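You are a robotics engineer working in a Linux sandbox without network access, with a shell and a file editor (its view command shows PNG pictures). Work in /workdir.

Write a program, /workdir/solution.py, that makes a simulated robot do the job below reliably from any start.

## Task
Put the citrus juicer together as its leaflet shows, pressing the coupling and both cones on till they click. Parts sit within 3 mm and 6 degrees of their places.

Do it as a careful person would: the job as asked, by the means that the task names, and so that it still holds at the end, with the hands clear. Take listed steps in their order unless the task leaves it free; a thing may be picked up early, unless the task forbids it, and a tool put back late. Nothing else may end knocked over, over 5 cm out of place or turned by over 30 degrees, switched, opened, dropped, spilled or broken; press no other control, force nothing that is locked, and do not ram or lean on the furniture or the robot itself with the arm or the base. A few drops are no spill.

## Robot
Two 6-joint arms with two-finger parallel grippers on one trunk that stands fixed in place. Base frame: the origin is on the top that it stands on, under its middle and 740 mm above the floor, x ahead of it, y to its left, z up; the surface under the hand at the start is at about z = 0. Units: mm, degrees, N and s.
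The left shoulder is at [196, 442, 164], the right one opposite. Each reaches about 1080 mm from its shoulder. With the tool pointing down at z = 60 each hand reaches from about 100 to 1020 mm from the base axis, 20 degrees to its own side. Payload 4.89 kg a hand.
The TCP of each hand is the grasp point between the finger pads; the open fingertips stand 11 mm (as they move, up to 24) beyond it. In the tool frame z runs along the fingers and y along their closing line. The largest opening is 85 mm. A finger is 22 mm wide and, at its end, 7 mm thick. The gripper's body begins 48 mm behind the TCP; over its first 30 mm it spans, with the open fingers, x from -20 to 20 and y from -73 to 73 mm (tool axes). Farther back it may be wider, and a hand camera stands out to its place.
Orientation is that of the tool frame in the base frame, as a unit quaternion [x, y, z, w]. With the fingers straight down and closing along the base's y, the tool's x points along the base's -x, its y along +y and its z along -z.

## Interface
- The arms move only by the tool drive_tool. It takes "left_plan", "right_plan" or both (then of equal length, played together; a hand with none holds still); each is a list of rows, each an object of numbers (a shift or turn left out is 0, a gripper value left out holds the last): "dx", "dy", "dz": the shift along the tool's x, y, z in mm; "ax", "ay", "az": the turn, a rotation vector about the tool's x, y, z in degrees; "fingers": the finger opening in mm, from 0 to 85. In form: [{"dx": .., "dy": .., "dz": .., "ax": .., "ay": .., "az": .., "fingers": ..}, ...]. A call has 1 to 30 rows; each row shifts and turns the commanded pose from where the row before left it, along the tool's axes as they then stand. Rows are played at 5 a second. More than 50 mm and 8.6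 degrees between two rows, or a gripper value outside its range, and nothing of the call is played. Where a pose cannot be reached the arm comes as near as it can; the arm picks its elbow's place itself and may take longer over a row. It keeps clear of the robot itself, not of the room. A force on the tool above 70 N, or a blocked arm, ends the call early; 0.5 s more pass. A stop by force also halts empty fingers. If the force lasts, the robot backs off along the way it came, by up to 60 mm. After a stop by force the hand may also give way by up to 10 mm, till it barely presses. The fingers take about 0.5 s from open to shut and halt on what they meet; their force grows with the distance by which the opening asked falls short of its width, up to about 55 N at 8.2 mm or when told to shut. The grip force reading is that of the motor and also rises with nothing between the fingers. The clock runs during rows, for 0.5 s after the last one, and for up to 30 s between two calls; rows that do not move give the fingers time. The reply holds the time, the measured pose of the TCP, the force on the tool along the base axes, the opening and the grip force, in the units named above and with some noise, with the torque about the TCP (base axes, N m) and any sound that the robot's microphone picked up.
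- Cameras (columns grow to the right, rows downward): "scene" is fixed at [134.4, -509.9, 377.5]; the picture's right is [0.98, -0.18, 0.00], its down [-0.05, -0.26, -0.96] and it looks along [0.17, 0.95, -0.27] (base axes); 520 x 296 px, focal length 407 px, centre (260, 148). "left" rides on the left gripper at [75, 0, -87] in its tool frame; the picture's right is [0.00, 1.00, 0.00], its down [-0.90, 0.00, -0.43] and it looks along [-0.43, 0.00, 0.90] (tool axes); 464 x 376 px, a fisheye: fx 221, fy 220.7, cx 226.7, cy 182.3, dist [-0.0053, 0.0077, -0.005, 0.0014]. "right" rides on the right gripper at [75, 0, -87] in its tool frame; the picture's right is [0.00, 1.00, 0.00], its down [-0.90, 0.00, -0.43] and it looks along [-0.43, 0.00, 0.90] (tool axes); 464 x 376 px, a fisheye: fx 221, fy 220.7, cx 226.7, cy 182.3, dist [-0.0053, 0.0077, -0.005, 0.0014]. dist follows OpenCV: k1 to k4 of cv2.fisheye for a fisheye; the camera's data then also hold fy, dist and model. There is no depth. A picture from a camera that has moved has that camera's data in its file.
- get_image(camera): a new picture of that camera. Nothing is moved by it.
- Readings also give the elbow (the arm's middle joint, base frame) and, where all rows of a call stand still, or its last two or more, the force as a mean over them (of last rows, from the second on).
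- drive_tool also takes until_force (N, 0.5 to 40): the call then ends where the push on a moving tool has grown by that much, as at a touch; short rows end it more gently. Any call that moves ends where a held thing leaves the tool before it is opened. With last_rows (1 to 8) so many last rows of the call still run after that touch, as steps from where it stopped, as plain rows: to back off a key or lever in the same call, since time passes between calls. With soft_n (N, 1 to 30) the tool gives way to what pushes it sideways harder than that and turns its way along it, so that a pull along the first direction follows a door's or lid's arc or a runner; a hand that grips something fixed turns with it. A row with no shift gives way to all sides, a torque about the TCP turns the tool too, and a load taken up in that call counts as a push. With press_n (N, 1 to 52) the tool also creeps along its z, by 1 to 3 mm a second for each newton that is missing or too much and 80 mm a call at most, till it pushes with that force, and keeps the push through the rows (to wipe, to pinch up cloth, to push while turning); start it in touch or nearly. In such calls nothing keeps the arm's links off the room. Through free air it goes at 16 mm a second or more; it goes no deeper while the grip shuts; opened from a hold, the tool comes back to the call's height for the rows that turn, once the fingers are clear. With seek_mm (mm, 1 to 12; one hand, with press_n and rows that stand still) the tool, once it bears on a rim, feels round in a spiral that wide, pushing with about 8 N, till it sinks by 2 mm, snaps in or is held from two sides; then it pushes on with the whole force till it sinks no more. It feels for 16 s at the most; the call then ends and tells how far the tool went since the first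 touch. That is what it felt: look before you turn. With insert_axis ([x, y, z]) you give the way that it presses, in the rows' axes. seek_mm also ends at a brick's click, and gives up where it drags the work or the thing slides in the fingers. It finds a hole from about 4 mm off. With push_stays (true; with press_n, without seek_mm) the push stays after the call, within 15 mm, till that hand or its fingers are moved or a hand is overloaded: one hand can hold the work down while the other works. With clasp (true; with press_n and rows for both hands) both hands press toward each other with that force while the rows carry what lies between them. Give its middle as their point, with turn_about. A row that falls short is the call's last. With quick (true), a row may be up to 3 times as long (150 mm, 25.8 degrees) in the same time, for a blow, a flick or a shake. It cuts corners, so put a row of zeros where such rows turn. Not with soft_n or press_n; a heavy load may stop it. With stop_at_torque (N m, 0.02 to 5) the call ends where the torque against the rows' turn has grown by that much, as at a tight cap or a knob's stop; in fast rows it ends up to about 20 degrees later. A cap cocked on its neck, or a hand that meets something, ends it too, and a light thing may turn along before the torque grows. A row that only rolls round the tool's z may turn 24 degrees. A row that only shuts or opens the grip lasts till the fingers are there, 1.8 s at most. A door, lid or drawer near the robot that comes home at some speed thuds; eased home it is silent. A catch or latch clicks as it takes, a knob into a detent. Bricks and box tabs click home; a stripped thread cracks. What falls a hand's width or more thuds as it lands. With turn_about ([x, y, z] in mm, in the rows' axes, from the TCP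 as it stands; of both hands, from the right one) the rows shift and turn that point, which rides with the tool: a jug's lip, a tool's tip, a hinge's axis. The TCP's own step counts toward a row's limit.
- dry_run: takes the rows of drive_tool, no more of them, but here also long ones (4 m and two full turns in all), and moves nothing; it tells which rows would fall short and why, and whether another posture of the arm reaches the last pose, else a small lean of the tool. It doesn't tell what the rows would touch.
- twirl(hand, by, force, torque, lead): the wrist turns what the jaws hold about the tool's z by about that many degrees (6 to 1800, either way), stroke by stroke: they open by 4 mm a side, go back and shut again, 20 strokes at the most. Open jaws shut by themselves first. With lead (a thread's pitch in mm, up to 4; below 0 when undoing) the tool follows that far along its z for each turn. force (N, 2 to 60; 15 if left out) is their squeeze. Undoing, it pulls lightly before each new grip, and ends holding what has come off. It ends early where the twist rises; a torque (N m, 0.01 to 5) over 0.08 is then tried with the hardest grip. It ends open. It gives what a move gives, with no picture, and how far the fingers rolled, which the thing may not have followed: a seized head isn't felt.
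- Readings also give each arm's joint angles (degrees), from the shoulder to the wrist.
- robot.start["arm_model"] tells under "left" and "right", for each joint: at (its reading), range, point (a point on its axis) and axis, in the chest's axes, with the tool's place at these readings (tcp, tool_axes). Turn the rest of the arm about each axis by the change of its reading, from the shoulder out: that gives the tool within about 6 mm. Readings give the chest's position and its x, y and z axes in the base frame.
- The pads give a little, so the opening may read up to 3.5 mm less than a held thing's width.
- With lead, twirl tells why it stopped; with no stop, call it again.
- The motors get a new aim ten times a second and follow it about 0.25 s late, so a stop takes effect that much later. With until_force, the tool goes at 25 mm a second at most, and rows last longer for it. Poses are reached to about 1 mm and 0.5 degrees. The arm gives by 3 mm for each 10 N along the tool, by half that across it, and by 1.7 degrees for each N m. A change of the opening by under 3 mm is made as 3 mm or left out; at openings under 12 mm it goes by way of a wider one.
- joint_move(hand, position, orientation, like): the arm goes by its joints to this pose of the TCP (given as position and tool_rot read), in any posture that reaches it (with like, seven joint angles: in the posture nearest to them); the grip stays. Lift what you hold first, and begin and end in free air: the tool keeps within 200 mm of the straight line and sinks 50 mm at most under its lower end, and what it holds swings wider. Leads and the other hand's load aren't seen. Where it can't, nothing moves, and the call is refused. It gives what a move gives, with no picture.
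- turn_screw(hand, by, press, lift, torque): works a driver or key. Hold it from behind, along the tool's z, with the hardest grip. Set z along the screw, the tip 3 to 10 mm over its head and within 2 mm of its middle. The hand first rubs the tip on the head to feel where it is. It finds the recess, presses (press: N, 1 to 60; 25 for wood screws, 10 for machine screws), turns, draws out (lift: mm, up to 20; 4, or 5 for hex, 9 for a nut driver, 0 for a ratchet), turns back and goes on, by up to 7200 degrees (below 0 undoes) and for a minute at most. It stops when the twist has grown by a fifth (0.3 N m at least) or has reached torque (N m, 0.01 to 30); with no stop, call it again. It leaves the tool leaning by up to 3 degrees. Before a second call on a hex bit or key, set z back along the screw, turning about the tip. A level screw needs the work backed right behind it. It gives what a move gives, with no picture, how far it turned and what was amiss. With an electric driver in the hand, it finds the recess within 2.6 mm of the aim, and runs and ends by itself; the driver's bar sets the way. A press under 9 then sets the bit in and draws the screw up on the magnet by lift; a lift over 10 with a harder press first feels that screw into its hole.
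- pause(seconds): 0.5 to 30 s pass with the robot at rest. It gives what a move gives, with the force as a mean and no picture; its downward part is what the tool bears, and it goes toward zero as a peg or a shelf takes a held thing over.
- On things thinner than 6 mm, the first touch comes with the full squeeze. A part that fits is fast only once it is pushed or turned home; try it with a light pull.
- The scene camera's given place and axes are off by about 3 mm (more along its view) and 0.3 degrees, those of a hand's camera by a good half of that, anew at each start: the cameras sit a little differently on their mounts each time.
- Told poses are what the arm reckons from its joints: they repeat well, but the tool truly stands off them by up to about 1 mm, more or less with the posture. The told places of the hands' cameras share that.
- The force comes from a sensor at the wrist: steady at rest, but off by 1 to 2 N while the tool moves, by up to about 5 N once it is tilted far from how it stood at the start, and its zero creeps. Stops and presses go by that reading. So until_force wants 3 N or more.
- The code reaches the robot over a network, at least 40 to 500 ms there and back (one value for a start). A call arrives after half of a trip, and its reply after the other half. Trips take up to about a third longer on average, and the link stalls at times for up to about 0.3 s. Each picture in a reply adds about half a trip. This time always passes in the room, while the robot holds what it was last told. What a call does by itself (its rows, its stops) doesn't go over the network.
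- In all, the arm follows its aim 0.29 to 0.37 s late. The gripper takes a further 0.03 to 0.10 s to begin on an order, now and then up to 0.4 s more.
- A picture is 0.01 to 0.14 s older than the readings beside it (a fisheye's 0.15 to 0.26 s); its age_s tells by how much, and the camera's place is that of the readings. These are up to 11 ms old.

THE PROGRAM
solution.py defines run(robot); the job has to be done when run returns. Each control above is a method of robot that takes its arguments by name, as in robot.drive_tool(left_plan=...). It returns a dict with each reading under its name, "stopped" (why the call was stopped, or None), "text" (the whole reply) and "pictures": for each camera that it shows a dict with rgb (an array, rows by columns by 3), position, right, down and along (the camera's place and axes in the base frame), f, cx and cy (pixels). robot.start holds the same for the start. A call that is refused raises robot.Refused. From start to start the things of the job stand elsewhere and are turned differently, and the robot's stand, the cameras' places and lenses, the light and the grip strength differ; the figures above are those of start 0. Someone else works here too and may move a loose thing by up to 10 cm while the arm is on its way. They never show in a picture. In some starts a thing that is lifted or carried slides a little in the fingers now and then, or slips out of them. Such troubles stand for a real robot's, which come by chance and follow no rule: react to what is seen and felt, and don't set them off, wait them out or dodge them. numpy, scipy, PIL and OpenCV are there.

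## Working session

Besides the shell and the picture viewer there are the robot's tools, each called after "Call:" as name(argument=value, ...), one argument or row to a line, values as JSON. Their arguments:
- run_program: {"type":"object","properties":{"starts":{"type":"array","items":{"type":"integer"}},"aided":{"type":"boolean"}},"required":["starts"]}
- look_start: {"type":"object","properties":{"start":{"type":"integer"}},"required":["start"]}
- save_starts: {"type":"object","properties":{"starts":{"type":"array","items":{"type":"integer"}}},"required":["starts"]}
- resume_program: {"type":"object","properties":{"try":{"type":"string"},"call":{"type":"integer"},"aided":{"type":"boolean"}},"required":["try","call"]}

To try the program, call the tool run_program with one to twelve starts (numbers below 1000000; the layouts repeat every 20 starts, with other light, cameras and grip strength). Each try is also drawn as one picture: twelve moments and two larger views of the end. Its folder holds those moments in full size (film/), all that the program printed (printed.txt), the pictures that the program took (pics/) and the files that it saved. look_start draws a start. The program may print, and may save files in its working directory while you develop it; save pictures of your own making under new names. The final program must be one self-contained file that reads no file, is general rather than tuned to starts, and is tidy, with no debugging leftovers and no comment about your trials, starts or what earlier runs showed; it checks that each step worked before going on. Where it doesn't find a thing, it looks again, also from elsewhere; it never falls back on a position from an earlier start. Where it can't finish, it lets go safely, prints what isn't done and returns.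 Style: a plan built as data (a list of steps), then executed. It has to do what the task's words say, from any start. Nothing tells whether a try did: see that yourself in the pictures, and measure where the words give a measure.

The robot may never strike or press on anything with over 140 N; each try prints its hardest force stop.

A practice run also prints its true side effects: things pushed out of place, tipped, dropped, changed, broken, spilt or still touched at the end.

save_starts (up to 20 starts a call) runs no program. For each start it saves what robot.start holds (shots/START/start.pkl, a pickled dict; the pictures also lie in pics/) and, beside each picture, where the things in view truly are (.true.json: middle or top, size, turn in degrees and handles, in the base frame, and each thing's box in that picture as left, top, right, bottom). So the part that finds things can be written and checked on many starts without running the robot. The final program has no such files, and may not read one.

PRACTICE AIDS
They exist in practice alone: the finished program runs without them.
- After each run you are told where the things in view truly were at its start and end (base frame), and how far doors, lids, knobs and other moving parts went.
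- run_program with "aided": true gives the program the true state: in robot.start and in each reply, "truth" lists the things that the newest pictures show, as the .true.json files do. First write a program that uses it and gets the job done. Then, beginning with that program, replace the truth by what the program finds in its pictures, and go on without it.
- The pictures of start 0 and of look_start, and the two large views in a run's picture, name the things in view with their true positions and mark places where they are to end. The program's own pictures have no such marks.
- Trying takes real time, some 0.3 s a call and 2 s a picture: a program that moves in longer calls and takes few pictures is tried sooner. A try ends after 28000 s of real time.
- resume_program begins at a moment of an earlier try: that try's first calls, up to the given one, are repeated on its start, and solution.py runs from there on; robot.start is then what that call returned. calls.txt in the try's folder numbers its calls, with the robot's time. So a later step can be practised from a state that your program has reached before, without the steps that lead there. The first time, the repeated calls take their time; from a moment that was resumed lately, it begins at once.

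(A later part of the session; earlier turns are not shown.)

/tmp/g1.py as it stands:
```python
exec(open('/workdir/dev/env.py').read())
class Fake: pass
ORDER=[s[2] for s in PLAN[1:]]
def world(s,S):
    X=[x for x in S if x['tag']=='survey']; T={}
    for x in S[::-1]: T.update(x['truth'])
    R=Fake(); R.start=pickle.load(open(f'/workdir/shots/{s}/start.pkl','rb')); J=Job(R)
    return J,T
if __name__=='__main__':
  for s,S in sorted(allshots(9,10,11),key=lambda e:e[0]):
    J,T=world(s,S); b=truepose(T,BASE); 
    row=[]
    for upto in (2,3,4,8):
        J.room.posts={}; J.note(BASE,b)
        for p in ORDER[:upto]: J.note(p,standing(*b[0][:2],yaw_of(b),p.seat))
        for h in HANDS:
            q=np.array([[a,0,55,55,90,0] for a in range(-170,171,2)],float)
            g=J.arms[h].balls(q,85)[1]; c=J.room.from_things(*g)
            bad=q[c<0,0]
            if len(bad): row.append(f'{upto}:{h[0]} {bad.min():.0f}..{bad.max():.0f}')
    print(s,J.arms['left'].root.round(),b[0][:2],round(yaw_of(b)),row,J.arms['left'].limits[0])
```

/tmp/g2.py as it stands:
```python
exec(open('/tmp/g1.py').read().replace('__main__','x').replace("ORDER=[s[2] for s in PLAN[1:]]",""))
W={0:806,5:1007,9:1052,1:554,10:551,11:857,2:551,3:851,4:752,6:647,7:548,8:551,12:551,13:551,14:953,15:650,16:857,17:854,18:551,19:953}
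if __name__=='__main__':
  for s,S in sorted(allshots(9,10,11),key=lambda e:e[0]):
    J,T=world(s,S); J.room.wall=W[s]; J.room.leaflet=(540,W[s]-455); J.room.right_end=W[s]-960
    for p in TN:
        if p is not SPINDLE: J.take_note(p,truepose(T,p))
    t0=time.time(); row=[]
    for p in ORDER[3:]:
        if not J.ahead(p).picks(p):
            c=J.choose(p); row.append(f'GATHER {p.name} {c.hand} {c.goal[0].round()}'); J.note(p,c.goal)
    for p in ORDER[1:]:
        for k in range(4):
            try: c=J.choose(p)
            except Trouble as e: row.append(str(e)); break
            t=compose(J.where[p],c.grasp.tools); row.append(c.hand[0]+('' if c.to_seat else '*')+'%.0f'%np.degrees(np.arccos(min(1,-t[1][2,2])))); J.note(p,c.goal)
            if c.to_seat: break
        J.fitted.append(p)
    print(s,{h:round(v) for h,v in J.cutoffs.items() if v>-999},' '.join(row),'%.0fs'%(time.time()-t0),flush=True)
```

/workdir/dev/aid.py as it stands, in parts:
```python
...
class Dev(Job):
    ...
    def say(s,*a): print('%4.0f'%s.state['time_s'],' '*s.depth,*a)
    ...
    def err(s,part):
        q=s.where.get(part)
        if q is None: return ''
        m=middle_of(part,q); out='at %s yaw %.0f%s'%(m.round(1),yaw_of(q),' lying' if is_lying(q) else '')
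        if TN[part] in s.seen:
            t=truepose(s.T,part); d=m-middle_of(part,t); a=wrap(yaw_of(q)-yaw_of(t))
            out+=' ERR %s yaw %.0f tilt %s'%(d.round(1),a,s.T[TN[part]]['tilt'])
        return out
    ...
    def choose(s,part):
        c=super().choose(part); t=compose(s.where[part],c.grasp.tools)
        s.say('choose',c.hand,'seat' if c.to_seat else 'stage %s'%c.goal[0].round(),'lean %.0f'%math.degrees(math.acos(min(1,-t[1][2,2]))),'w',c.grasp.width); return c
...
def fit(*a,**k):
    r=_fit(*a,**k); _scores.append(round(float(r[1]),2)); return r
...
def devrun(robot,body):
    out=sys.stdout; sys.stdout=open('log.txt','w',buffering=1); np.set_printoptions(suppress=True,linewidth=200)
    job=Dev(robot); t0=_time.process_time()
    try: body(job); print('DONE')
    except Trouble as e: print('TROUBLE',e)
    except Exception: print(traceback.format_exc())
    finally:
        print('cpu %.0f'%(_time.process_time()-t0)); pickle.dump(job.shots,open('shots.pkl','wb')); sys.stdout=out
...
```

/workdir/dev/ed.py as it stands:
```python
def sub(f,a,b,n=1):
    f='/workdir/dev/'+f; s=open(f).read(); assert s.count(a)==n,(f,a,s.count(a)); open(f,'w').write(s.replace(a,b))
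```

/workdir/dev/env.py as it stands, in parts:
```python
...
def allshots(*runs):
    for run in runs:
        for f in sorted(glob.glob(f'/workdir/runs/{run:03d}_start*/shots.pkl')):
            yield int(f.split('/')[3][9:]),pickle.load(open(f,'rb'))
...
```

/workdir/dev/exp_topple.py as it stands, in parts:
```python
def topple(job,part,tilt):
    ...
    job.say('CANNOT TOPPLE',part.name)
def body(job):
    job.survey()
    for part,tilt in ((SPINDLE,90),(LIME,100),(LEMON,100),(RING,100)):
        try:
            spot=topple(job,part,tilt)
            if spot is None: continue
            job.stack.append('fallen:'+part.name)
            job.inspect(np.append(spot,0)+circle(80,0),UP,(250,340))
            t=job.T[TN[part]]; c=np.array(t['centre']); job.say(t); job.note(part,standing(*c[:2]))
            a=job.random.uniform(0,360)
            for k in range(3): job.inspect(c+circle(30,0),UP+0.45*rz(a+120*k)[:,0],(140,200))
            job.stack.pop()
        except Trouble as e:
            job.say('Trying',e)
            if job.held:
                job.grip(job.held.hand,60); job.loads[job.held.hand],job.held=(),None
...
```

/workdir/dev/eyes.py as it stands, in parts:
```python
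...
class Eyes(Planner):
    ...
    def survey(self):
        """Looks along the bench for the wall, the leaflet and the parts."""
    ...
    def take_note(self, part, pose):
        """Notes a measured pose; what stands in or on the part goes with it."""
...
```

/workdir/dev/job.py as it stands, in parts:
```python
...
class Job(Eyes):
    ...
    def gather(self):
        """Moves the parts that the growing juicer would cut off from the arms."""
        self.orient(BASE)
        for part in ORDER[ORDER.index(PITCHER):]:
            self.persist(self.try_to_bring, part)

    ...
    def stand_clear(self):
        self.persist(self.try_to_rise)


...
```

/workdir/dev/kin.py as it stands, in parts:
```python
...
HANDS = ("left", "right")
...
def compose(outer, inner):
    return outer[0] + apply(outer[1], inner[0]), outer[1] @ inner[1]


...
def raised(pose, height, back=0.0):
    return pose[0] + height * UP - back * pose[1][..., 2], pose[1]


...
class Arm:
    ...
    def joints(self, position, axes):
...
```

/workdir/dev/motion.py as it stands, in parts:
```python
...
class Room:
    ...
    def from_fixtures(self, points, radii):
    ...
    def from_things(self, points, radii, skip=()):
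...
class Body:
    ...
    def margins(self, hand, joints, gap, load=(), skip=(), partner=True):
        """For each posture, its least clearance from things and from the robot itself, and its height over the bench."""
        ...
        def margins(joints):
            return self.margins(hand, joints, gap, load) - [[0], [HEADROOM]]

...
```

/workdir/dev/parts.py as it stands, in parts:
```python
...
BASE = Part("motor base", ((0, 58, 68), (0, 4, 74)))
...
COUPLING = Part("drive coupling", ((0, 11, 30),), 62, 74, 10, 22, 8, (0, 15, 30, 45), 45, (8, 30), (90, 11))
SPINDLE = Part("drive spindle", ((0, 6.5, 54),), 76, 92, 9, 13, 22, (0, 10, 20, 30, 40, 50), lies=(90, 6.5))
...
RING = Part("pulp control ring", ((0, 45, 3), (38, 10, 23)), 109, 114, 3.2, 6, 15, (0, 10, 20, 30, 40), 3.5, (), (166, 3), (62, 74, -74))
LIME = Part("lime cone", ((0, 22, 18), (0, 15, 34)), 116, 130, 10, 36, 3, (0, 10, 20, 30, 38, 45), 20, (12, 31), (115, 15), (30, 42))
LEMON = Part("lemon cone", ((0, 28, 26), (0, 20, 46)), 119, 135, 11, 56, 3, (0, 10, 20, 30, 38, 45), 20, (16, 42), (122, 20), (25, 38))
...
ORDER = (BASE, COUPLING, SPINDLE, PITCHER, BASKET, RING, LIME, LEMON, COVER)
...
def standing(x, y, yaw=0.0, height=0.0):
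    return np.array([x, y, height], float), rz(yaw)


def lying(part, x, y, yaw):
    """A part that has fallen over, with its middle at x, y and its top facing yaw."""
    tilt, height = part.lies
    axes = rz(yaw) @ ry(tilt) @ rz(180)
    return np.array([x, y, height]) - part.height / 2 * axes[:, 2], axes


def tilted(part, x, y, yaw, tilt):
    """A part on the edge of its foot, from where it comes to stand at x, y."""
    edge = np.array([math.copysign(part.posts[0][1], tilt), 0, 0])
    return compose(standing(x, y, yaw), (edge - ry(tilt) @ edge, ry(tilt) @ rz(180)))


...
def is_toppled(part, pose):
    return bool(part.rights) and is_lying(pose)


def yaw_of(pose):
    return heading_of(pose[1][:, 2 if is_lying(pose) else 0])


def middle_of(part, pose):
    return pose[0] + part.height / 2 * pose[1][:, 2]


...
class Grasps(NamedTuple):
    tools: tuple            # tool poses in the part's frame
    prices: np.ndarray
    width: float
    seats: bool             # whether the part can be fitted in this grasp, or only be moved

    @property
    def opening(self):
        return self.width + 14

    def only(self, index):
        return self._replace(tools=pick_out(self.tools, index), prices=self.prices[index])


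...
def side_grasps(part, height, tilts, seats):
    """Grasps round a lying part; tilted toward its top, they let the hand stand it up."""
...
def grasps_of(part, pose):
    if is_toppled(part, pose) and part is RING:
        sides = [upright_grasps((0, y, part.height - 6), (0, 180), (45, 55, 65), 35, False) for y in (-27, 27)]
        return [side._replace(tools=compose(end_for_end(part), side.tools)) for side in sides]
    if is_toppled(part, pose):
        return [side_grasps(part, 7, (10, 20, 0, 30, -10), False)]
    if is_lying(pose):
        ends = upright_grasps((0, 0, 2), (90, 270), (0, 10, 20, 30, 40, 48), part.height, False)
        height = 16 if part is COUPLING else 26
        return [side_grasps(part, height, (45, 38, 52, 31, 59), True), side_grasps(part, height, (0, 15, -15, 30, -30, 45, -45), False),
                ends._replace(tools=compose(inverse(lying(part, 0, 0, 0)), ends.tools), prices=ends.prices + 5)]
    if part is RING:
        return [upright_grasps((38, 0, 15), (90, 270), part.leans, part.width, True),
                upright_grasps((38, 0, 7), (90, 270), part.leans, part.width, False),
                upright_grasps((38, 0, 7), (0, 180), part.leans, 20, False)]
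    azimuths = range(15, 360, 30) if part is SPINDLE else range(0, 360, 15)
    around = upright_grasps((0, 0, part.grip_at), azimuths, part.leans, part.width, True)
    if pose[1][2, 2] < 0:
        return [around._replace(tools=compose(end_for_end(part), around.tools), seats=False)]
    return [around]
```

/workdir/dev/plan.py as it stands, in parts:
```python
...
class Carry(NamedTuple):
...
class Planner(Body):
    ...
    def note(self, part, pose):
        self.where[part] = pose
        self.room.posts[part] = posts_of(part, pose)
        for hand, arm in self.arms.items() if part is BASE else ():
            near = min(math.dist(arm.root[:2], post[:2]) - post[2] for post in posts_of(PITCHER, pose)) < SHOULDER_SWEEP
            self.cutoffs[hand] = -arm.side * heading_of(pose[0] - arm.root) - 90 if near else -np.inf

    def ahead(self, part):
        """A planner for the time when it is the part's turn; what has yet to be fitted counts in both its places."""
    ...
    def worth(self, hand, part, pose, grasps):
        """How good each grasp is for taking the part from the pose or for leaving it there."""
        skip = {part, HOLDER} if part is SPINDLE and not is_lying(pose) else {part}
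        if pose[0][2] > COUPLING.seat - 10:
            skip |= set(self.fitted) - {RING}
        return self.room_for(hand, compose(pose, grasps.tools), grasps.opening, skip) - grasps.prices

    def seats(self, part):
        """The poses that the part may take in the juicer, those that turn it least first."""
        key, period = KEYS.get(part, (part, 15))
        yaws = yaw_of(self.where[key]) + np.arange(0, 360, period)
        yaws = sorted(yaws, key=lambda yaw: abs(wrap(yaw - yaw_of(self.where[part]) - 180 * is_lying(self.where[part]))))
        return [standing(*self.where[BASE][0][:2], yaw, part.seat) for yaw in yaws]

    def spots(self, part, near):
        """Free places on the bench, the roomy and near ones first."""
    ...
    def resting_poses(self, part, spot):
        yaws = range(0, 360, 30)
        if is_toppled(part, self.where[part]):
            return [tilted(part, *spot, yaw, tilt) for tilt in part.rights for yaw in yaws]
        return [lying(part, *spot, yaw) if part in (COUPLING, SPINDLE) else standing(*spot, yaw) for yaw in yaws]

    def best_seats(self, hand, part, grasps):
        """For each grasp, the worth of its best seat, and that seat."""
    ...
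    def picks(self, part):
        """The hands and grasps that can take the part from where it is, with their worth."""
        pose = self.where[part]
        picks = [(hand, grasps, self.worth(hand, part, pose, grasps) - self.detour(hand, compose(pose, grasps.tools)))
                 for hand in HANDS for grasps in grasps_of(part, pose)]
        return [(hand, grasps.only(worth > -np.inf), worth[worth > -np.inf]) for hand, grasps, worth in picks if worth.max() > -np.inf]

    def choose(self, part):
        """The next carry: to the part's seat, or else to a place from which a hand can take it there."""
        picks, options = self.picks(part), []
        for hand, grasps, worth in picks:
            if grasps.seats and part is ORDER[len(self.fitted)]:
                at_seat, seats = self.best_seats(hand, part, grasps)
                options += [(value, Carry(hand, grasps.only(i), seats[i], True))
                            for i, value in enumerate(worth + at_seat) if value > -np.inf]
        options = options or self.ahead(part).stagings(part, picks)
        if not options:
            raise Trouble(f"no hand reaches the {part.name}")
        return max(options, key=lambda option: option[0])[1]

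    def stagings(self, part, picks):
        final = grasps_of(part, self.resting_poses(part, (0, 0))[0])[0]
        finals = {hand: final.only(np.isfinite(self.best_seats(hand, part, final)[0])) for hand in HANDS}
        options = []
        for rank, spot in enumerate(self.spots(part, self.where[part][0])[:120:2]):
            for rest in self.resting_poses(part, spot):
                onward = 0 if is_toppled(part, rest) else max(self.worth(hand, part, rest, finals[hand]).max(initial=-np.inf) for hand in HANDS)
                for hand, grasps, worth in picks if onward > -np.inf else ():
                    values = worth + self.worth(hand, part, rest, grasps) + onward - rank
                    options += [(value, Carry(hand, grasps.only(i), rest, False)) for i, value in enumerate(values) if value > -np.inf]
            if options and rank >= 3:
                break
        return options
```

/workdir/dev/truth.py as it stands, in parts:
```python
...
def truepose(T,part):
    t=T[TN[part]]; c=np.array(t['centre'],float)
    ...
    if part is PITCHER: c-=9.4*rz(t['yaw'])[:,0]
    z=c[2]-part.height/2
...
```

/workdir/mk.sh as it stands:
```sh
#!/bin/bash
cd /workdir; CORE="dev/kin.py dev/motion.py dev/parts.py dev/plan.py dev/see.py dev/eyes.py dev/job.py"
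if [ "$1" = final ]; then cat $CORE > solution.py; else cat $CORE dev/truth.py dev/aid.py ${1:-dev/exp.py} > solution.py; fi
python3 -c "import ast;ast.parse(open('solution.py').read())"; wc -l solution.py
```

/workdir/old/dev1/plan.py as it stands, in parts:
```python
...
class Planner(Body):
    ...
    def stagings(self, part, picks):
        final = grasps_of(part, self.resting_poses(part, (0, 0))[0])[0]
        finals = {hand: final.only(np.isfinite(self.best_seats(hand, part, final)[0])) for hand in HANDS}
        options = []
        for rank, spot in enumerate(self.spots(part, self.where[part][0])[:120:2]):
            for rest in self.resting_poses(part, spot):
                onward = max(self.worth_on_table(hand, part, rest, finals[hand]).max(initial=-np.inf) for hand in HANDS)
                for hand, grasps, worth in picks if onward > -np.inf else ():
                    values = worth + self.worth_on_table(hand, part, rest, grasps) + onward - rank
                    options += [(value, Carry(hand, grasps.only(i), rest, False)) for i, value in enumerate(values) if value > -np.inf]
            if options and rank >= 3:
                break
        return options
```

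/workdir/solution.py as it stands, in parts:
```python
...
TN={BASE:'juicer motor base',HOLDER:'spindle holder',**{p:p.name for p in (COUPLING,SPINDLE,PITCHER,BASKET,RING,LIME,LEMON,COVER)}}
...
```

```bash
cd /workdir && cat > /tmp/g5.py <<'E'
exec(open('/tmp/g2.py').read().split("if __name__")[0])
import collections
rng=np.random.default_rng(1); res=collections.Counter()
for s,S in sorted(allshots(9,10,11),key=lambda e:e[0]):
    if s%2!=int(sys.argv[1]) or s>19: continue
    row=[]
    for P in (SPINDLE,RING,LIME,LEMON):
      for rep in range(2):
        J,T=world(s,S); J.room.wall=W[s]; J.room.leaflet=(540,W[s]-455); J.room.right_end=W[s]-960
        for p in TN:
            if p is not SPINDLE: J.take_note(p,truepose(T,p))
        for p in ORDER[1:ORDER.index(P)]:
            J.note(p,raised(J.where[BASE],p.seat)); J.fitted.append(p)
        while True:
            c=J.where[P][0]+np.append(rng.normal(0,40,2),0); c[2]=10
            if J.room.from_things(c[None,None],P.radius if P is not SPINDLE else 25,{P})[0]>0 and J.room.from_fixtures(c[None,None],P.radius)[0]>0 and min(math.dist(a.root[:2],c[:2]) for a in J.arms.values())>110: break
        J.note(P,lying(P,c[0],c[1],rng.uniform(0,360))); t0=time.time(); out=''
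        for k in range(4):
            try: c=J.choose(P)
            except Trouble as e: out+='FAIL(%d picks)'%len(J.picks(P)); res[P.name,'fail']+=1; break
            lean=lambda pose:np.degrees(np.arccos(min(1,-compose(pose,c.grasp.tools)[1][2,2])))
            out+=c.hand[0]+('' if c.to_seat else '*')+'%.0f>%.0f'%(lean(J.where[P]),lean(c.goal))
            J.note(P,standing(*middle_of(P,c.goal)[:2],yaw_of(c.goal)+180) if is_toppled(P,c.goal) else c.goal)
            if c.to_seat: res[P.name,'ok']+=1; break
        row.append(P.name.split()[-2 if P in (LIME,LEMON) else -1]+':'+out+'(%.0fs)'%(time.time()-t0))
    print(s,' '.join(row),flush=True)
print(res)
E
python3 /tmp/g5.py 0 > /tmp/g5a.out 2>&1 & python3 /tmp/g5.py 1; wait; cat /tmp/g5a.out
```

```text
1 spindle:l31>59(0s) spindle:r*0>0l45>45(2s) ring:l*31>61l0>0(2s) ring:l*31>61l0>0(1s) lime:r*35>50l0>0(3s) lime:r*35>50l0>0(3s) lemon:FAIL(0 picks)(0s) lemon:FAIL(0 picks)(0s)
3 spindle:l31>59(0s) spindle:r*0>0l45>45(1s) ring:l*31>61l40>40(2s) ring:r*31>61l40>40(2s) lime:FAIL(0 picks)(0s) lime:r*35>50r38>38(1s) lemon:FAIL(0 picks)(0s) lemon:l*42>42r0>0(1s)
5 spindle:l31>59(0s) spindle:l45>45(0s) ring:l*31>61l0>0(2s) ring:FAIL(0 picks)(0s) lime:FAIL(0 picks)(0s) lime:FAIL(0 picks)(0s) lemon:FAIL(0 picks)(0s) lemon:FAIL(0 picks)(0s)
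7 spindle:r*0>0r45>45(2s) spindle:r*0>0r45>45(1s) ring:FAIL(0 picks)(0s) ring:FAIL(4 picks)(12s) lime:r*35>38r0>0(3s) lime:l*35>38r0>0(3s) lemon:r*42>42r0>0(2s) lemon:r*22>62r0>0(1s)
9 spindle:l31>59(0s) spindle:l45>45(0s) ring:l*31>61l0>0(2s) ring:l*31>61l0>0(2s) lime:FAIL(0 picks)(0s) lime:FAIL(0 picks)(0s) lemon:l*42>42l10>10(1s) lemon:FAIL(1 picks)(2s)
11 spindle:l*45>45l45>45(0s) spindle:l31>59(0s) ring:r*31>61l30>30(1s) ring:r*41>51l40>40(2s) lime:FAIL(0 picks)(0s) lime:FAIL(0 picks)(0s) lemon:FAIL(0 picks)(0s) lemon:FAIL(0 picks)(0s)
13 spindle:r31>59(0s) spindle:r*0>0r45>45(1s) ring:l*31>61l0>0(1s) ring:l*31>61l0>0(1s) lime:r*35>38l0>0(3s) lime:l*35>38l0>0(3s) lemon:r*42>55l0>0(2s) lemon:FAIL(0 picks)(0s)
15 spindle:r*30>30l45>45(1s) spindle:r*0>0r45>45(1s) ring:r*31>61r0>0(1s) ring:l*31>61r0>0(2s) lime:r*35>38r0>0(2s) lime:l*35>50r0>0(2s) lemon:l*22>62r0>0(1s) lemon:l*42>55r0>0(2s)
17 spindle:l45>45(0s) spindle:l*0>0l45>45(1s) ring:r*31>61l0>0(2s) ring:l*31>61l0>0(2s) lime:r*35>50l0>0(2s) lime:FAIL(1 picks)(2s) lemon:r*42>42l0>0(2s) lemon:l*32>52l10>10(1s)
19 spindle:l*0>0l45>45(1s) spindle:l31>59(0s) ring:l*31>61l0>0(2s) ring:r*31>61l0>0(2s) lime:r*15>58l10>10(1s) lime:FAIL(0 picks)(0s) lemon:l*42>55l0>0(1s) lemon:l*42>55l0>0(1s)
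Counter({('drive spindle', 'ok'): 20, ('pulp control ring', 'ok'): 17, ('lime cone', 'ok'): 11, ('lemon cone', 'ok'): 11, ('lemon cone', 'fail'): 9, ('lime cone', 'fail'): 9, ('pulp control ring', 'fail'): 3})
0 spindle:l31>59(0s) spindle:r*0>0l45>45(1s) ring:FAIL(1 picks)(2s) ring:FAIL(0 picks)(0s) lime:r*35>38r0>0(3s) lime:l*35>38r0>0(3s) lemon:l*42>42l0>0(1s) lemon:FAIL(0 picks)(0s)
2 spindle:r*0>0l45>45(1s) spindle:r*0>0r31>59(1s) ring:FAIL(0 picks)(0s) ring:l*31>61l0>0(2s) lime:FAIL(0 picks)(0s) lime:l*35>50r0>0(3s) lemon:r*32>52r0>0(2s) lemon:r*42>55r0>0(2s)
4 spindle:l45>45(0s) spindle:l*0>0r45>45(1s) ring:FAIL(2 picks)(5s) ring:l*31>61r0>0(2s) lime:FAIL(2 picks)(4s) lime:r*35>50l0>0(2s) lemon:FAIL(0 picks)(0s) lemon:FAIL(2 picks)(4s)
6 spindle:r45>45(0s) spindle:r*15>15r45>45(2s) ring:r*31>61r0>0(3s) ring:r*31>61r0>0(2s) lime:l*35>38r0>0(3s) lime:l*35>38r0>0(3s) lemon:r*22>62r0>0(2s) lemon:r*42>42r0>0(2s)
8 spindle:r31>59(0s) spindle:r31>59(0s) ring:FAIL(0 picks)(0s) ring:FAIL(4 picks)(9s) lime:r*15>58r0>0(2s) lime:r*35>38r0>0(2s) lemon:FAIL(2 picks)(3s) lemon:FAIL(0 picks)(0s)
10 spindle:r*20>20r45>45(1s) spindle:r38>52(0s) ring:r*31>61l0>0(1s) ring:l*31>61l0>0(1s) lime:l*35>38r0>0(2s) lime:FAIL(0 picks)(0s) lemon:l*42>55l0>0(2s) lemon:FAIL(0 picks)(0s)
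12 spindle:r*0>0r45>45(1s) spindle:r*15>15r38>52(1s) ring:r*31>61l0>0(2s) ring:l*41>51l0>0(2s) lime:FAIL(0 picks)(0s) lime:r*25>48l0>0(2s) lemon:FAIL(2 picks)(3s) lemon:l*42>42r0>0(2s)
14 spindle:l38>52(0s) spindle:r38>52(0s) ring:r*31>61l0>0(1s) ring:r*31>61l0>0(1s) lime:r*25>60l10>10(1s) lime:l*25>60l10>10(1s) lemon:l*42>55l0>0(1s) lemon:l*42>55l0>0(1s)
16 spindle:l*0>0l45>45(1s) spindle:l*0>0l45>45(1s) ring:r*31>61l0>0(1s) ring:r*31>61l0>0(2s) lime:l*35>50l10>10(2s) lime:r*35>38l10>10(2s) lemon:l*42>42l0>0(1s) lemon:FAIL(0 picks)(0s)
18 spindle:r*0>0r45>45(1s) spindle:r*0>0r45>45(1s) ring:l*31>61r0>0(1s) ring:r*31>61r0>0(2s) lime:r*35>50r0>0(2s) lime:r*35>50r0>0(2s) lemon:l*42>42r0>0(1s) lemon:FAIL(0 picks)(0s)
Counter({('drive spindle', 'ok'): 20, ('lime cone', 'ok'): 16, ('pulp control ring', 'ok'): 14, ('lemon cone', 'ok'): 11, ('lemon cone', 'fail'): 9, ('pulp control ring', 'fail'): 6, ('lime cone', 'fail'): 4})
```

```bash
cd /workdir && cat > /tmp/g6.py <<'E'
exec(open('/tmp/g2.py').read().split("if __name__")[0])
import collections
rng=np.random.default_rng(1); res=collections.Counter()
for s,S in sorted(allshots(9,10,11),key=lambda e:e[0]):
    if s>19: continue
    for P in (LIME,LEMON):
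      for rep in range(5):
        J,T=world(s,S); J.room.wall=W[s]; J.room.leaflet=(540,W[s]-455); J.room.right_end=W[s]-960
        for p in TN:
            if p is not SPINDLE: J.take_note(p,truepose(T,p))
        for p in ORDER[1:ORDER.index(P)]:
            J.note(p,raised(J.where[BASE],p.seat)); J.fitted.append(p)
        while True:
            c=J.where[P][0]+np.append(rng.normal(0,40,2),0); c[2]=10
            if J.room.from_things(c[None,None],P.radius if P is not SPINDLE else 25,{P})[0]>0 and J.room.from_fixtures(c[None,None],P.radius)[0]>0 and min(math.dist(a.root[:2],c[:2]) for a in J.arms.values())>110: break
        pose=lying(P,c[0],c[1],rng.uniform(0,360)); J.note(P,pose)
        out=[]
        for tilts in ((10,20,0,30,-10),(-25,-35,-45,-55)):
            G=side_grasps(P,7,tilts,False)
            out.append(any(J.worth(h,P,pose,G).max()>-np.inf for h in HANDS))
        res[tuple(out)]+=1
        if not any(out):
            G=side_grasps(P,7,(90-P.lies[0],),False); t=compose(pose,G.tools)
            print(s,P.name,c.round(),'yaw %.0f'%yaw_of(pose),'things %.0f fix %.0f'%(J.room.from_things(c[None,None],P.radius,{P})[0],J.room.from_fixtures(c[None,None],P.radius)[0]),[J.margins(h,J.arms[h].joints(*t),G.opening,skip={P},partner=False).round().tolist() for h in HANDS])
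print(res)
E
python3 /tmp/g6.py
```

```text
2 lime cone [102. -10.  10.] yaw 101 things 157 fix 359 [[[-33.0, -33.0], [30.0, 30.0]], [[-33.0, -33.0], [30.0, 30.0]]]
2 lime cone [75. 44. 10.] yaw 174 things 151 fix 382 [[[-33.0, -33.0], [30.0, 30.0]], [[-33.0, -33.0], [30.0, 30.0]]]
3 lime cone [503. 538.  10.] yaw -164 things 109 fix 4 [[[-15.0, -22.0], [30.0, 30.0]], [[-999.0, -999.0], [-999.0, -999.0]]]
3 lemon cone [386. 559.  10.] yaw 40 things 133 fix 101 [[[-999.0, -32.0], [-999.0, 40.0]], [[-999.0, -999.0], [-999.0, -999.0]]]
5 lime cone [467. 568.  10.] yaw -21 things 1 fix 35 [[[-30.0, -30.0], [30.0, 30.0]], [[-999.0, -999.0], [-999.0, -999.0]]]
5 lime cone [500. 535.  10.] yaw -129 things 14 fix 6 [[[-4.0, -4.0], [30.0, 30.0]], [[-999.0, -999.0], [-999.0, -999.0]]]
10 lime cone [485. 118.  10.] yaw -91 things 1 fix 19 [[[-48.0, -48.0], [30.0, 30.0]], [[-48.0, -48.0], [30.0, 30.0]]]
10 lime cone [507.  99.  10.] yaw -61 things 25 fix 0 [[[-14.0, -14.0], [30.0, 30.0]], [[-14.0, -14.0], [30.0, 30.0]]]
11 lemon cone [315. 470.  10.] yaw 168 things 74 fix 164 [[[-32.0, -32.0], [40.0, 40.0]], [[-999.0, -999.0], [-999.0, -999.0]]]
12 lime cone [445.  28.  10.] yaw -115 things 15 fix 55 [[[-29.0, -29.0], [30.0, 30.0]], [[-29.0, -29.0], [30.0, 30.0]]]
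14 lemon cone [333. 791.  10.] yaw -110 things 3 fix 124 [[[-11.0, -999.0], [40.0, -999.0]], [[-999.0, -999.0], [-999.0, -999.0]]]
17 lemon cone [312. 356.  10.] yaw 103 things 8 fix 167 [[[-32.0, -32.0], [40.0, 40.0]], [[-32.0, -32.0], [40.0, 40.0]]]
17 lemon cone [305. 384.  10.] yaw 79 things 8 fix 173 [[[-25.0, -25.0], [40.0, 40.0]], [[-25.0, -25.0], [40.0, 40.0]]]
17 lemon cone [307. 354.  10.] yaw 160 things 12 fix 171 [[[-16.0, -20.0], [40.0, 40.0]], [[-16.0, -20.0], [40.0, 40.0]]]
18 lemon cone [141. 277.  10.] yaw 72 things 33 fix 236 [[[-999.0, -999.0], [-999.0, -999.0]], [[-999.0, -24.0], [-999.0, 40.0]]]
18 lemon cone [149. 280.  10.] yaw -15 things 35 fix 233 [[[-999.0, -999.0], [-999.0, -999.0]], [[4.0, -13.0], [40.0, 40.0]]]
19 lime cone [239. 426.  10.] yaw -19 things 32 fix 237 [[[-999.0, -999.0], [-999.0, -999.0]], [[-0.0, -28.0], [30.0, 30.0]]]
19 lime cone [193. 473.  10.] yaw 82 things 51 fix 278 [[[-999.0, -999.0], [-999.0, -999.0]], [[-24.0, -24.0], [30.0, 30.0]]]
19 lime cone [249. 403.  10.] yaw -49 things 41 fix 228 [[[-999.0, -999.0], [-999.0, -999.0]], [[-9.0, -9.0], [30.0, 30.0]]]
Counter({(True, True): 126, (False, True): 44, (False, False): 19, (True, False): 11})
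```

```bash
cd /workdir && python3 - <<'E'
exec(open('/workdir/dev/ed.py').read())
sub('parts.py','(0, 180), (45, 55, 65), 35, False)','(0, 180), (25, 35, 45, 55, 65), 35, True)')
sub('parts.py','(10, 20, 0, 30, -10), False)','(10, 20, 0, 30, -10, -25, -35, -45, -55), True)')
sub('parts.py','# whether the part can be fitted in this grasp, or only be moved','# whether the part can be fitted or stood up in this grasp, or only be moved')
sub('plan.py','''        yaws = range(0, 360, 30)
        if is_toppled(part, self.where[part]):
            return [tilted(part, *spot, yaw, tilt) for tilt in part.rights for yaw in yaws]
        return [lying(part, *spot, yaw) if part in (COUPLING, SPINDLE) else standing(*spot, yaw) for yaw in yaws]
''','''        lies = part in (COUPLING, SPINDLE) or is_toppled(part, self.where[part])
        return [lying(part, *spot, yaw) if lies else standing(*spot, yaw) for yaw in range(0, 360, 30)]
''')
sub('plan.py','onward = 0 if is_toppled(part, rest) else max(','onward = max(')
sub('plan.py','''        """The poses that the part may take in the juicer, those that turn it least first."""
''','''        """The poses that the part may take in the juicer, those that turn it least first; for a toppled one, those that stand it up."""
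        if is_toppled(part, self.where[part]):
            return [tilted(part, *spot, yaw, tilt) for spot in self.spots(part, self.where[part][0])[:90:10]
                    for tilt in part.rights for yaw in range(0, 360, 30)]
''')
sub('plan.py','''        picks, options = self.picks(part), []
        for hand, grasps, worth in picks:
            if grasps.seats and part is ORDER[len(self.fitted)]:
                at_seat, seats = self.best_seats(hand, part, grasps)
                options += [(value, Carry(hand, grasps.only(i), seats[i], True))
''','''        picks, options, toppled = self.picks(part), [], is_toppled(part, self.where[part])
        for hand, grasps, worth in picks:
            if grasps.seats and (toppled or part is ORDER[len(self.fitted)]):
                at_seat, seats = self.best_seats(hand, part, grasps)
                options += [(value, Carry(hand, grasps.only(i), seats[i], not toppled))
''')
E
sed -i 's/if is_toppled(P,c.goal) else c.goal/if is_toppled(P,c.goal) and c.goal[1][2,2]>0 else c.goal/; s/for P in (SPINDLE,RING,LIME,LEMON)/for P in (RING,LIME,LEMON)/' /tmp/g5.py
python3 /tmp/g5.py 0 > /tmp/g5a.out 2>&1 & python3 /tmp/g5.py 1; wait; cat /tmp/g5a.out
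```

```text
1 ring:r*41>51l0>0(2s) ring:r*31>61l0>0(2s) lime:r*35>50l0>0(2s) lime:r*35>50l0>0(3s) lemon:r*3>3l*42>42r0>0(3s) lemon:r*7>7l*42>42r0>0(3s)
3 ring:l*31>61r40>40(2s) ring:r*41>51l40>40(2s) lime:r*20>20l*35>38r0>0(3s) lime:FAIL(0 picks)(5s) lemon:FAIL(0 picks)(5s) lemon:l*13>13r*22>62r10>10(2s)
5 ring:r*41>51l0>0(1s) ring:r*41>51l0>0(1s) lime:l*20>20l*35>50l0>0(3s) lime:l*10>10l*35>50l0>0(3s) lemon:l*3>3l*42>55l0>0(2s) lemon:l*7>7l*42>55l0>0(2s)
7 ring:r*39>39r*41>51r0>0(5s) ring:l*51>53r0>0(0s) lime:r*35>50r0>0(2s) lime:l*35>38r0>0(2s) lemon:r*7>7r*42>42r0>0(3s) lemon:r*22>62r0>0(1s)
9 ring:l*41>51l0>0(1s) ring:l*31>61l0>0(1s) lime:r*0>0r*35>50l10>10(3s) lime:FAIL(0 picks)(9s) lemon:l*42>42l10>10(1s) lemon:l*42>55l10>10(1s)
11 ring:r*31>61l30>30(2s) ring:r*31>61l30>30(1s) lime:r*15>58r0>0(1s) lime:r*25>48r38>38(1s) lemon:FAIL(0 picks)(7s) lemon:r*3>3r*42>42r10>10(3s)
13 ring:l*41>51l0>0(1s) ring:l*31>61l0>0(1s) lime:r*35>38l0>0(3s) lime:r*35>50l0>0(3s) lemon:l*7>7r*42>55l0>0(5s) lemon:r*42>55l0>0(3s)
15 ring:r*31>61r0>0(1s) ring:r*39>39l*31>61r0>0(6s) lime:r*35>50r0>0(3s) lime:r*35>38r0>0(3s) lemon:l*22>62r0>0(2s) lemon:r*22>22r*42>55r0>0(4s)
17 ring:l*31>61l0>0(2s) ring:l*41>51l0>0(2s) lime:r*35>50l0>0(2s) lime:r*35>50l0>0(2s) lemon:FAIL(0 picks)(8s) lemon:r*22>22r*42>55l10>10(3s)
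19 ring:l*41>51l0>0(2s) ring:r*31>61l0>0(2s) lime:FAIL(0 picks)(9s) lime:l*25>60l10>10(2s) lemon:l*42>55l0>0(1s) lemon:l*42>55l0>0(1s)
Counter({('pulp control ring', 'ok'): 20, ('lime cone', 'ok'): 17, ('lemon cone', 'ok'): 17, ('lime cone', 'fail'): 3, ('lemon cone', 'fail'): 3})
0 ring:r*39>39r*31>61r0>0(3s) ring:r*11>11l*41>51r0>0(3s) lime:l*35>50r0>0(3s) lime:l*35>38r0>0(3s) lemon:l*42>42l0>0(1s) lemon:l*42>55l10>10(1s)
2 ring:l*31>61l0>0(1s) ring:r*31>61l0>0(1s) lime:r*35>38r0>0(3s) lime:r*20>20r*35>38r0>0(5s) lemon:l*42>42r0>0(2s) lemon:l*32>52r0>0(2s)
4 ring:l*31>61r0>0(1s) ring:l*39>39l*31>61l0>0(6s) lime:r*35>38l0>0(2s) lime:l*15>15r*35>50l0>0(5s) lemon:r*32>52r0>0(1s) lemon:r*42>42l0>0(1s)
6 ring:r*41>51l0>0(2s) ring:r*41>51l0>0(1s) lime:l*25>60r0>0(2s) lime:l*45>40r0>0(2s) lemon:r*42>55r0>0(2s) lemon:l*42>55r0>0(1s)
8 ring:l*41>51r0>0(1s) ring:l*51>53r0>0(1s) lime:r*35>38r0>0(2s) lime:l*20>20r*35>50r0>0(4s) lemon:l*42>42r0>0(2s) lemon:r*42>42r0>0(1s)
10 ring:l*31>61l0>0(1s) ring:l*31>61l0>0(1s) lime:FAIL(0 picks)(11s) lime:FAIL(0 picks)(10s) lemon:l*7>7r*42>42l0>0(5s) lemon:r*42>55l0>0(2s)
12 ring:l*41>51l0>0(2s) ring:l*39>39l*31>61l0>0(5s) lime:FAIL(0 picks)(12s) lime:l*25>48l0>0(3s) lemon:r*42>55r0>0(2s) lemon:l*42>55r0>0(2s)
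14 ring:l*31>61l0>0(2s) ring:r*31>61l0>0(2s) lime:r*35>38l0>0(2s) lime:r*35>38l0>0(2s) lemon:FAIL(0 picks)(6s) lemon:l*7>7l*42>42l0>0(2s)
16 ring:l*41>51l0>0(2s) ring:l*31>61l0>0(2s) lime:r*35>38l10>10(1s) lime:FAIL(0 picks)(10s) lemon:r*13>13r*42>42l0>0(3s) lemon:r*7>7r*42>42l0>0(3s)
18 ring:r*31>61r0>0(2s) ring:l*31>61r0>0(2s) lime:r*25>48r0>0(3s) lime:r*35>50r0>0(3s) lemon:r*7>7r*42>42r10>10(3s) lemon:r*3>3r*42>42r0>0(5s)
Counter({('pulp control ring', 'ok'): 20, ('lemon cone', 'ok'): 19, ('lime cone', 'ok'): 16, ('lime cone', 'fail'): 4, ('lemon cone', 'fail'): 1})
```

```bash
cd /workdir && python3 - <<'E'
exec(open('/workdir/dev/ed.py').read())
sub('plan.py','''        options = options or self.ahead(part).stagings(part, picks)
        if not options:''','''        if picks and not options:
            options = self.ahead(part).stagings(part, picks)
        if not options:''')
s=open('/workdir/dev/exp_topple.py').read()
s=s[:s.index('def body(job):')]+'''def body(job):
    job.survey(); job.gather()
    for part in ORDER[1:]:
        tilt={SPINDLE:90,LIME:100,LEMON:100,RING:100}.get(part)
        if tilt:
            try:
                spot=topple(job,part,tilt)
                if spot is not None:
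                    job.room.posts.pop(part); job.where[part]=standing(spot[0]+15,spot[1]-10,0,120); job.lost.add(part)
            except Trouble as e: job.say('Trying (topple)',e)
        job.fit(part)
    job.stand_clear()
def run(robot): devrun(robot,body)
'''
open('/workdir/dev/exp_topple.py','w').write(s)
E
./mk.sh dev/exp_topple.py
```

```text
1725 solution.py
```

Call:
run_program(
  starts=[15,16,17,18],
  aided=true,
)

```text
start 15: the program ran to its end; ended at 1078 s after 735 calls; force stops 0; side effects: none; picture: runs/028_start15/film.png
truly, at the start (base frame, mm): juicer motor base middle [354.0, 190.0, 37.0], turned -95.0 degrees; drive spindle middle [310.0, 314.0, 31.0], turned -92.0 degrees; juice pitcher middle [416.0, 432.0, 30.0], turned 96.0 degrees; pulp basket middle [383.0, -45.0, 13.0], turned 175.0 degrees; pulp control ring middle [145.0, 44.0, 12.0], turned 25.0 degrees; dust cover middle [223.0, 527.0, 32.0], turned -22.0 degrees; drive coupling middle [257.0, 187.0, 11.0], turned 63.0 degrees; lime cone middle [485.0, 84.0, 17.0], turned 73.0 degrees; lemon cone middle [480.0, 286.0, 23.0], turned -59.0 degrees; spindle holder middle [310.0, 314.0, 9.0], turned -92.0 degrees; citrus juicer leaflet middle [643.0, 174.0, 133.0], turned -91.0 degrees
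truly, at the end (base frame, mm): juicer motor base middle [322.0, 112.0, 37.0], turned -96.0 degrees; juice pitcher middle [322.0, 102.0, 92.0], turned -98.0 degrees; pulp basket middle [323.0, 112.0, 119.0], turned 174.0 degrees; pulp control ring middle [323.0, 111.0, 121.0], turned -98.0 degrees; dust cover middle [323.0, 111.0, 157.0], turned -22.0 degrees; lemon cone middle [323.0, 112.0, 142.0], turned -158.0 degrees; spindle holder middle [310.0, 314.0, 9.0], turned -92.0 degrees; citrus juicer leaflet middle [643.0, 174.0, 133.0], turned -91.0 degrees

start 16: the program ran to its end; ended at 456 s after 283 calls; force stops 9, the hardest at 138 N; side effects: juicer spindle is still touched; picture: runs/028_start16/film.png
truly, at the start (base frame, mm): juicer motor base middle [402.0, 395.0, 37.0], turned 64.0 degrees; drive spindle middle [259.0, 546.0, 31.0], turned -83.0 degrees; juice pitcher middle [435.0, 566.0, 30.0], turned -10.0 degrees; pulp basket middle [441.0, 194.0, 13.0], turned -89.0 degrees; pulp control ring middle [272.0, 116.0, 12.0], turned -82.0 degrees; dust cover middle [334.0, 759.0, 32.0], turned -105.0 degrees; drive coupling middle [259.0, 327.0, 11.0], turned -89.0 degrees; lime cone middle [152.0, 289.0, 17.0], turned -48.0 degrees; lemon cone middle [208.0, 414.0, 23.0], turned -17.0 degrees; spindle holder middle [259.0, 546.0, 9.0], turned -83.0 degrees; brass thumb nut middle [326.0, -125.0, 8.0], turned -90.0 degrees; brass thumb nut middle [271.0, -125.0, 8.0], turned -90.0 degrees; stand post middle [276.0, -197.0, 51.0], turned -90.0 degrees; glass vase middle [361.0, -255.0, 50.0], turned -90.0 degrees; glass vase middle [441.0, -255.0, 50.0], turned -90.0 degrees; stand post middle [276.0, -253.0,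 51.0], turned -90.0 degrees
truly, at the end (base frame, mm): juicer motor base middle [336.0, 533.0, 57.0], turned -24.0 degrees; drive spindle middle [259.0, 548.0, 86.0], turned -103.0 degrees; juice pitcher middle [441.0, 584.0, 30.0], turned -19.0 degrees; pulp basket middle [441.0, 194.0, 13.0], turned -89.0 degrees; pulp control ring middle [272.0, 116.0, 12.0], turned -82.0 degrees; dust cover middle [334.0, 759.0, 32.0], turned -105.0 degrees; drive coupling middle [353.0, 570.0, 56.0], turned 157.0 degrees; lime cone middle [152.0, 289.0, 17.0], turned -48.0 degrees; lemon cone middle [208.0, 414.0, 23.0], turned -17.0 degrees; spindle holder middle [254.0, 550.0, 9.0], turned -84.0 degrees; citrus juicer leaflet middle [642.0, 390.0, 133.0], turned -90.0 degrees

start 17: the program ran to its end; ended at 1618 s after 1120 calls; force stops 0; side effects: none; picture: runs/028_start17/film.png
truly, at the start (base frame, mm): juicer motor base middle [408.0, 391.0, 37.0], turned 45.0 degrees; drive spindle middle [274.0, 549.0, 31.0], turned -87.0 degrees; juice pitcher middle [438.0, 620.0, 30.0], turned 5.0 degrees; pulp basket middle [449.0, 212.0, 13.0], turned -75.0 degrees; pulp control ring middle [265.0, 116.0, 12.0], turned -163.0 degrees; dust cover middle [136.0, 600.0, 32.0], turned 14.0 degrees; drive coupling middle [174.0, 366.0, 11.0], turned -150.0 degrees; lime cone middle [198.0, 243.0, 17.0], turned -19.0 degrees; lemon cone middle [276.0, 366.0, 23.0], turned 88.0 degrees; brass thumb nut middle [326.0, -125.0, 8.0], turned -90.0 degrees; spindle holder middle [274.0, 549.0, 9.0], turned -87.0 degrees; brass thumb nut middle [271.0, -125.0, 8.0], turned -90.0 degrees; stand post middle [276.0, -197.0, 51.0], turned -90.0 degrees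; glass vase middle [361.0, -255.0, 50.0], turned -90.0 degrees; glass vase middle [441.0, -255.0, 50.0], turned -90.0 degrees; stand post middle [276.0, -253.0, 51.0], turned -90.0 degrees
truly, at the end (base frame, mm): juicer motor base middle [408.0, 391.0, 37.0], turned 45.0 degrees; drive spindle middle [274.0, 549.0, 31.0], turned -87.0 degrees; juice pitcher middle [438.0, 620.0, 30.0], turned 5.0 degrees; pulp basket middle [449.0, 212.0, 13.0], turned -75.0 degrees; pulp control ring middle [265.0, 116.0, 12.0], turned -163.0 degrees; dust cover middle [136.0, 600.0, 32.0], turned 14.0 degrees; drive coupling middle [422.0, 384.0, 79.0], turned -14.0 degrees; lime cone middle [198.0, 243.0, 17.0], turned -19.0 degrees; lemon cone middle [276.0, 366.0, 23.0], turned 88.0 degrees; spindle holder middle [274.0, 549.0, 9.0], turned -87.0 degrees; citrus juicer leaflet middle [640.0, 400.0, 133.0], turned -90.0 degrees

start 18: the program ran to its end; ended at 1065 s after 687 calls; force stops 0; side effects: none; picture: runs/028_start18/film.png
truly, at the start (base frame, mm): juicer motor base middle [162.0, 151.0, 37.0], turned -25.0 degrees; drive spindle middle [332.0, 275.0, 31.0], turned -115.0 degrees; juice pitcher middle [406.0, 153.0, 30.0], turned -5.0 degrees; pulp basket middle [438.0, -63.0, 13.0], turned -167.0 degrees; pulp control ring middle [284.0, -114.0, 12.0], turned -114.0 degrees; dust cover middle [481.0, 385.0, 32.0], turned 178.0 degrees; drive coupling middle [162.0, 3.0, 11.0], turned -3.0 degrees; lime cone middle [263.0, 10.0, 17.0], turned -82.0 degrees; lemon cone middle [206.0, 299.0, 23.0], turned -174.0 degrees; spindle holder middle [332.0, 275.0, 9.0], turned -115.0 degrees; citrus juicer leaflet middle [635.0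, 74.0, 133.0], turned -88.0 degrees
truly, at the end (base frame, mm): juicer motor base middle [162.0, 151.0, 37.0], turned -25.0 degrees; juice pitcher middle [170.0, 148.0, 92.0], turned -26.0 degrees; pulp basket middle [163.0, 152.0, 119.0], turned -162.0 degrees; pulp control ring middle [163.0, 152.0, 121.0], turned -26.0 degrees; dust cover middle [164.0, 152.0, 157.0], turned 177.0 degrees; lime cone middle [163.0, 151.0, 133.0], turned -81.0 degrees; lemon cone middle [163.0, 151.0, 142.0], turned -172.0 degrees; spindle holder middle [332.0, 275.0, 9.0], turned -115.0 degrees
```

```bash
cd /workdir && python3 dev/lg.py 28 16 0 1000 f | cut -c1-230 | head -150
```

```text
===== 16
42 survey wall 854.0 leaflet ((546.0), (392.0))
42 gather
51 track base T 0.24 at [402. 395. 37.] yaw 64 ERR [-0. 0. 0.] yaw 0
56 track base T 0.4 at [402. 395. 37.] yaw 64 ERR [-0. 0. 0.] yaw 0
56 fit coupling
56 pick coupling
64 read_coupling [0.74, 0.38, 0.54] T at [258.3 327.6 11. ] yaw -89 lying ERR [-0.7 0.6 0. ] yaw 0 tilt 91
64 choose right seat lean 45 w 22
77 track coupling T 0.76 at [257.9 327.1 11. ] yaw -89 lying ERR [-1.1 0.1 0. ] yaw 0 tilt 91
81 track coupling T 0.67 at [258.4 326.9 11. ] yaw -88 lying ERR [-0.6 -0.1 0. ] yaw 1 tilt 91
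88 grip r 0 -> 22.0 [259.2 311.4 25.5] [0.3 0.3 1. ]
91 insert coupling
98 track base T 0.56 at [402.5 396.2 37. ] yaw 64 ERR [0.5 1.2 0. ] yaw 0
108 push
117 sink short 7.4
117 push
132 heard snap
137 grip r 30 -> 30.0 [387.4 391.4 94.5] [-1.2 -0.1 0.8]
139 check_seat coupling
151 track coupling T 0.69 at [401.7 395.4 77. ] yaw -164 ERR [-0.3 0.4 0. ] yaw 0 tilt 1
151 pick spindle
156 read_coupling [0.67, 0.53, 0.39] T at [401.7 395.4 77. ] yaw -165 ERR [-0.3 0.4 0. ] yaw -1 tilt 1
161 track holder T 0.76 at [259. 545.9 9. ] yaw 97 ERR [-0. -0.1 0. ] yaw -180
164 track holder T 0.74 at [259.2 546.1 9. ] yaw 97 ERR [0.2 0.1 0. ] yaw -180
171 grip l 0 -> 12.8 [266.3 555. 49.1] [-1.7 0.7 2.2]
186 grip l 27 -> 27.2 [284.9 282.1 25.6] [0.3 -2.5 -0.9]
190 TOPPLED spindle [290. 300.] top toward -105
190 fit spindle
190 retrieve spindle
190 search spindle
197 find spindle T at [314.1 456.8 6.5] yaw -76 lying ERR [30.1 153.8 0. ] yaw -61 tilt 90
197 examine spindle
229 find spindle F at [314.1 456.8 6.5] yaw -76 lying ERR [30.1 153.8 0. ] yaw -61 tilt 90
235 find spindle T at [287.1 305.5 6.5] yaw 75 lying ERR [3.1 2.5 0. ] yaw 90 tilt 90
235 examine spindle
265 find spindle T at [284.7 302. 6.5] yaw -103 lying ERR [0.7 -1. 0. ] yaw -88 tilt 90
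265 pick spindle
265 choose left seat lean 38 w 13.0
271 track spindle T 0.26 at [284.7 302. 6.5] yaw -103 lying ERR [0.7 -1. 0. ] yaw -88 tilt 90
274 track spindle F 0.23 at [284.7 302. 6.5] yaw -103 lying ERR [0.7 -1. 0. ] yaw -88 tilt 90
274 Trying again: the spindle has moved.
274 pick spindle
274 choose left seat lean 38 w 13.0
279 track spindle T 0.26 at [284.7 302. 6.5] yaw -103 lying ERR [0.7 -1. 0. ] yaw -88 tilt 90
282 track spindle F 0.24 at [284.7 302. 6.5] yaw -103 lying ERR [0.7 -1. 0. ] yaw -88 tilt 90
282 Trying again: the spindle has moved.
282 pick spindle
282 choose left seat lean 38 w 13.0
287 track spindle T 0.28 at [284.7 302. 6.5] yaw -103 lying ERR [0.7 -1. 0. ] yaw -88 tilt 90
290 track spindle T 0.29 at [284.7 302. 6.5] yaw -103 lying ERR [0.7 -1. 0. ] yaw -88 tilt 90
297 grip l 0 -> 12.8 [281.6 287.2 26. ] [0.8 -3.4 -0.1]
300 insert spindle
308 track base F 0.05 at [402.5 396.2 37. ] yaw 64 ERR [61.5 -127.8 -20. ] yaw 86 tilt 91
308 find base F at [402.5 396.2 37. ] yaw 64 ERR [61.5 -127.8 -20. ] yaw 86 tilt 91
312 track base F 0.05 at [402.5 396.2 37. ] yaw 64 ERR [61.5 -127.8 -20. ] yaw 86 tilt 91
312 find base F at [402.5 396.2 37. ] yaw 64 ERR [61.5 -127.8 -20. ] yaw 86 tilt 91
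318 track base F 0.05 at [402.5 396.2 37. ] yaw 64 ERR [72.5 -137.8 -20. ] yaw 89 tilt 91
318 find base F at [402.5 396.2 37. ] yaw 64 ERR [72.5 -137.8 -20. ] yaw 89 tilt 91
318 search base
324 find base F at [402.5 396.2 37. ] yaw 64 ERR [72.5 -137.8 -20. ] yaw 89 tilt 91
399 Trying again: the base isn't to be seen.
399 put_back spindle
401 grip l 0 -> 12.8 [281.4 716.2 157. ] [0.3 -1.1 0.1]
401 set_down spindle
410 STOPPED stopped in row 4 (left hand): the force on the tool passed its limit at 138 N (the readings are from after the stop)
410 Trying again: the left arm was stopped on its way.
412 put_back spindle
413 grip l 0 -> 12.8 [276.2 540.3 106.4] [-1. -3.8 1. ]
413 set_down spindle
416 STOPPED stopped in row 4 (left hand): the force on the tool passed its limit at 70 N (the readings are from after the stop)
416 Trying again: the left arm was stopped on its way.
417 put_back spindle
419 grip l 0 -> 12.8 [276.6 539.3 106.9] [-2. -3. 1.3]
419 set_down spindle
421 STOPPED stopped in row 4 (left hand): the force on the tool passed its limit at 70 N (the readings are from after the stop)
421 Trying again: the left arm was stopped on its way.
423 put_back spindle
424 grip l 0 -> 12.8 [277. 538.8 106.9] [-1.9 -3.2 1.6]
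424 set_down spindle
427 STOPPED stopped in row 4 (left hand): the force on the tool passed its limit at 87 N (the readings are from after the stop)
427 Trying again: the left arm was stopped on its way.
428 put_back spindle
430 grip l 0 -> 12.8 [277.2 539.1 105.7] [-2.6 -3.1 9.7]
430 set_down spindle
432 STOPPED stopped in row 4 (left hand): the force on the tool passed its limit at 70 N (the readings are from after the stop)
432 Trying again: the left arm was stopped on its way.
434 put_back spindle
435 grip l 0 -> 12.8 [276.7 538.8 107. ] [-1.6 -3.4 1.2]
435 set_down spindle
437 STOPPED stopped in row 4 (left hand): the force on the tool passed its limit at 92 N (the readings are from after the stop)
437 Trying again: the left arm was stopped on its way.
439 put_back spindle
441 grip l 0 -> 12.8 [277.7 538.9 105. ] [-2.8 -3. 5.5]
441 set_down spindle
443 STOPPED stopped in row 4 (left hand): the force on the tool passed its limit at 98 N (the readings are from after the stop)
443 Trying again: the left arm was stopped on its way.
445 put_back spindle
446 grip l 0 -> 12.8 [276.7 538.9 105.5] [-1.7 -3.2 1.1]
446 set_down spindle
449 STOPPED stopped in row 4 (left hand): the force on the tool passed its limit at 84 N (the readings are from after the stop)
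449 Trying again: the left arm was stopped on its way.
451 put_back spindle
452 grip l 0 -> 12.8 [277. 539. 104.2] [-2.3 -2.9 0.9]
452 set_down spindle
454 STOPPED stopped in row 4 (left hand): the force on the tool passed its limit at 97 N (the readings are from after the stop)
454 Trying again: the left arm was stopped on its way.
454 TROUBLE twelve tries have failed
454 cpu 14
```

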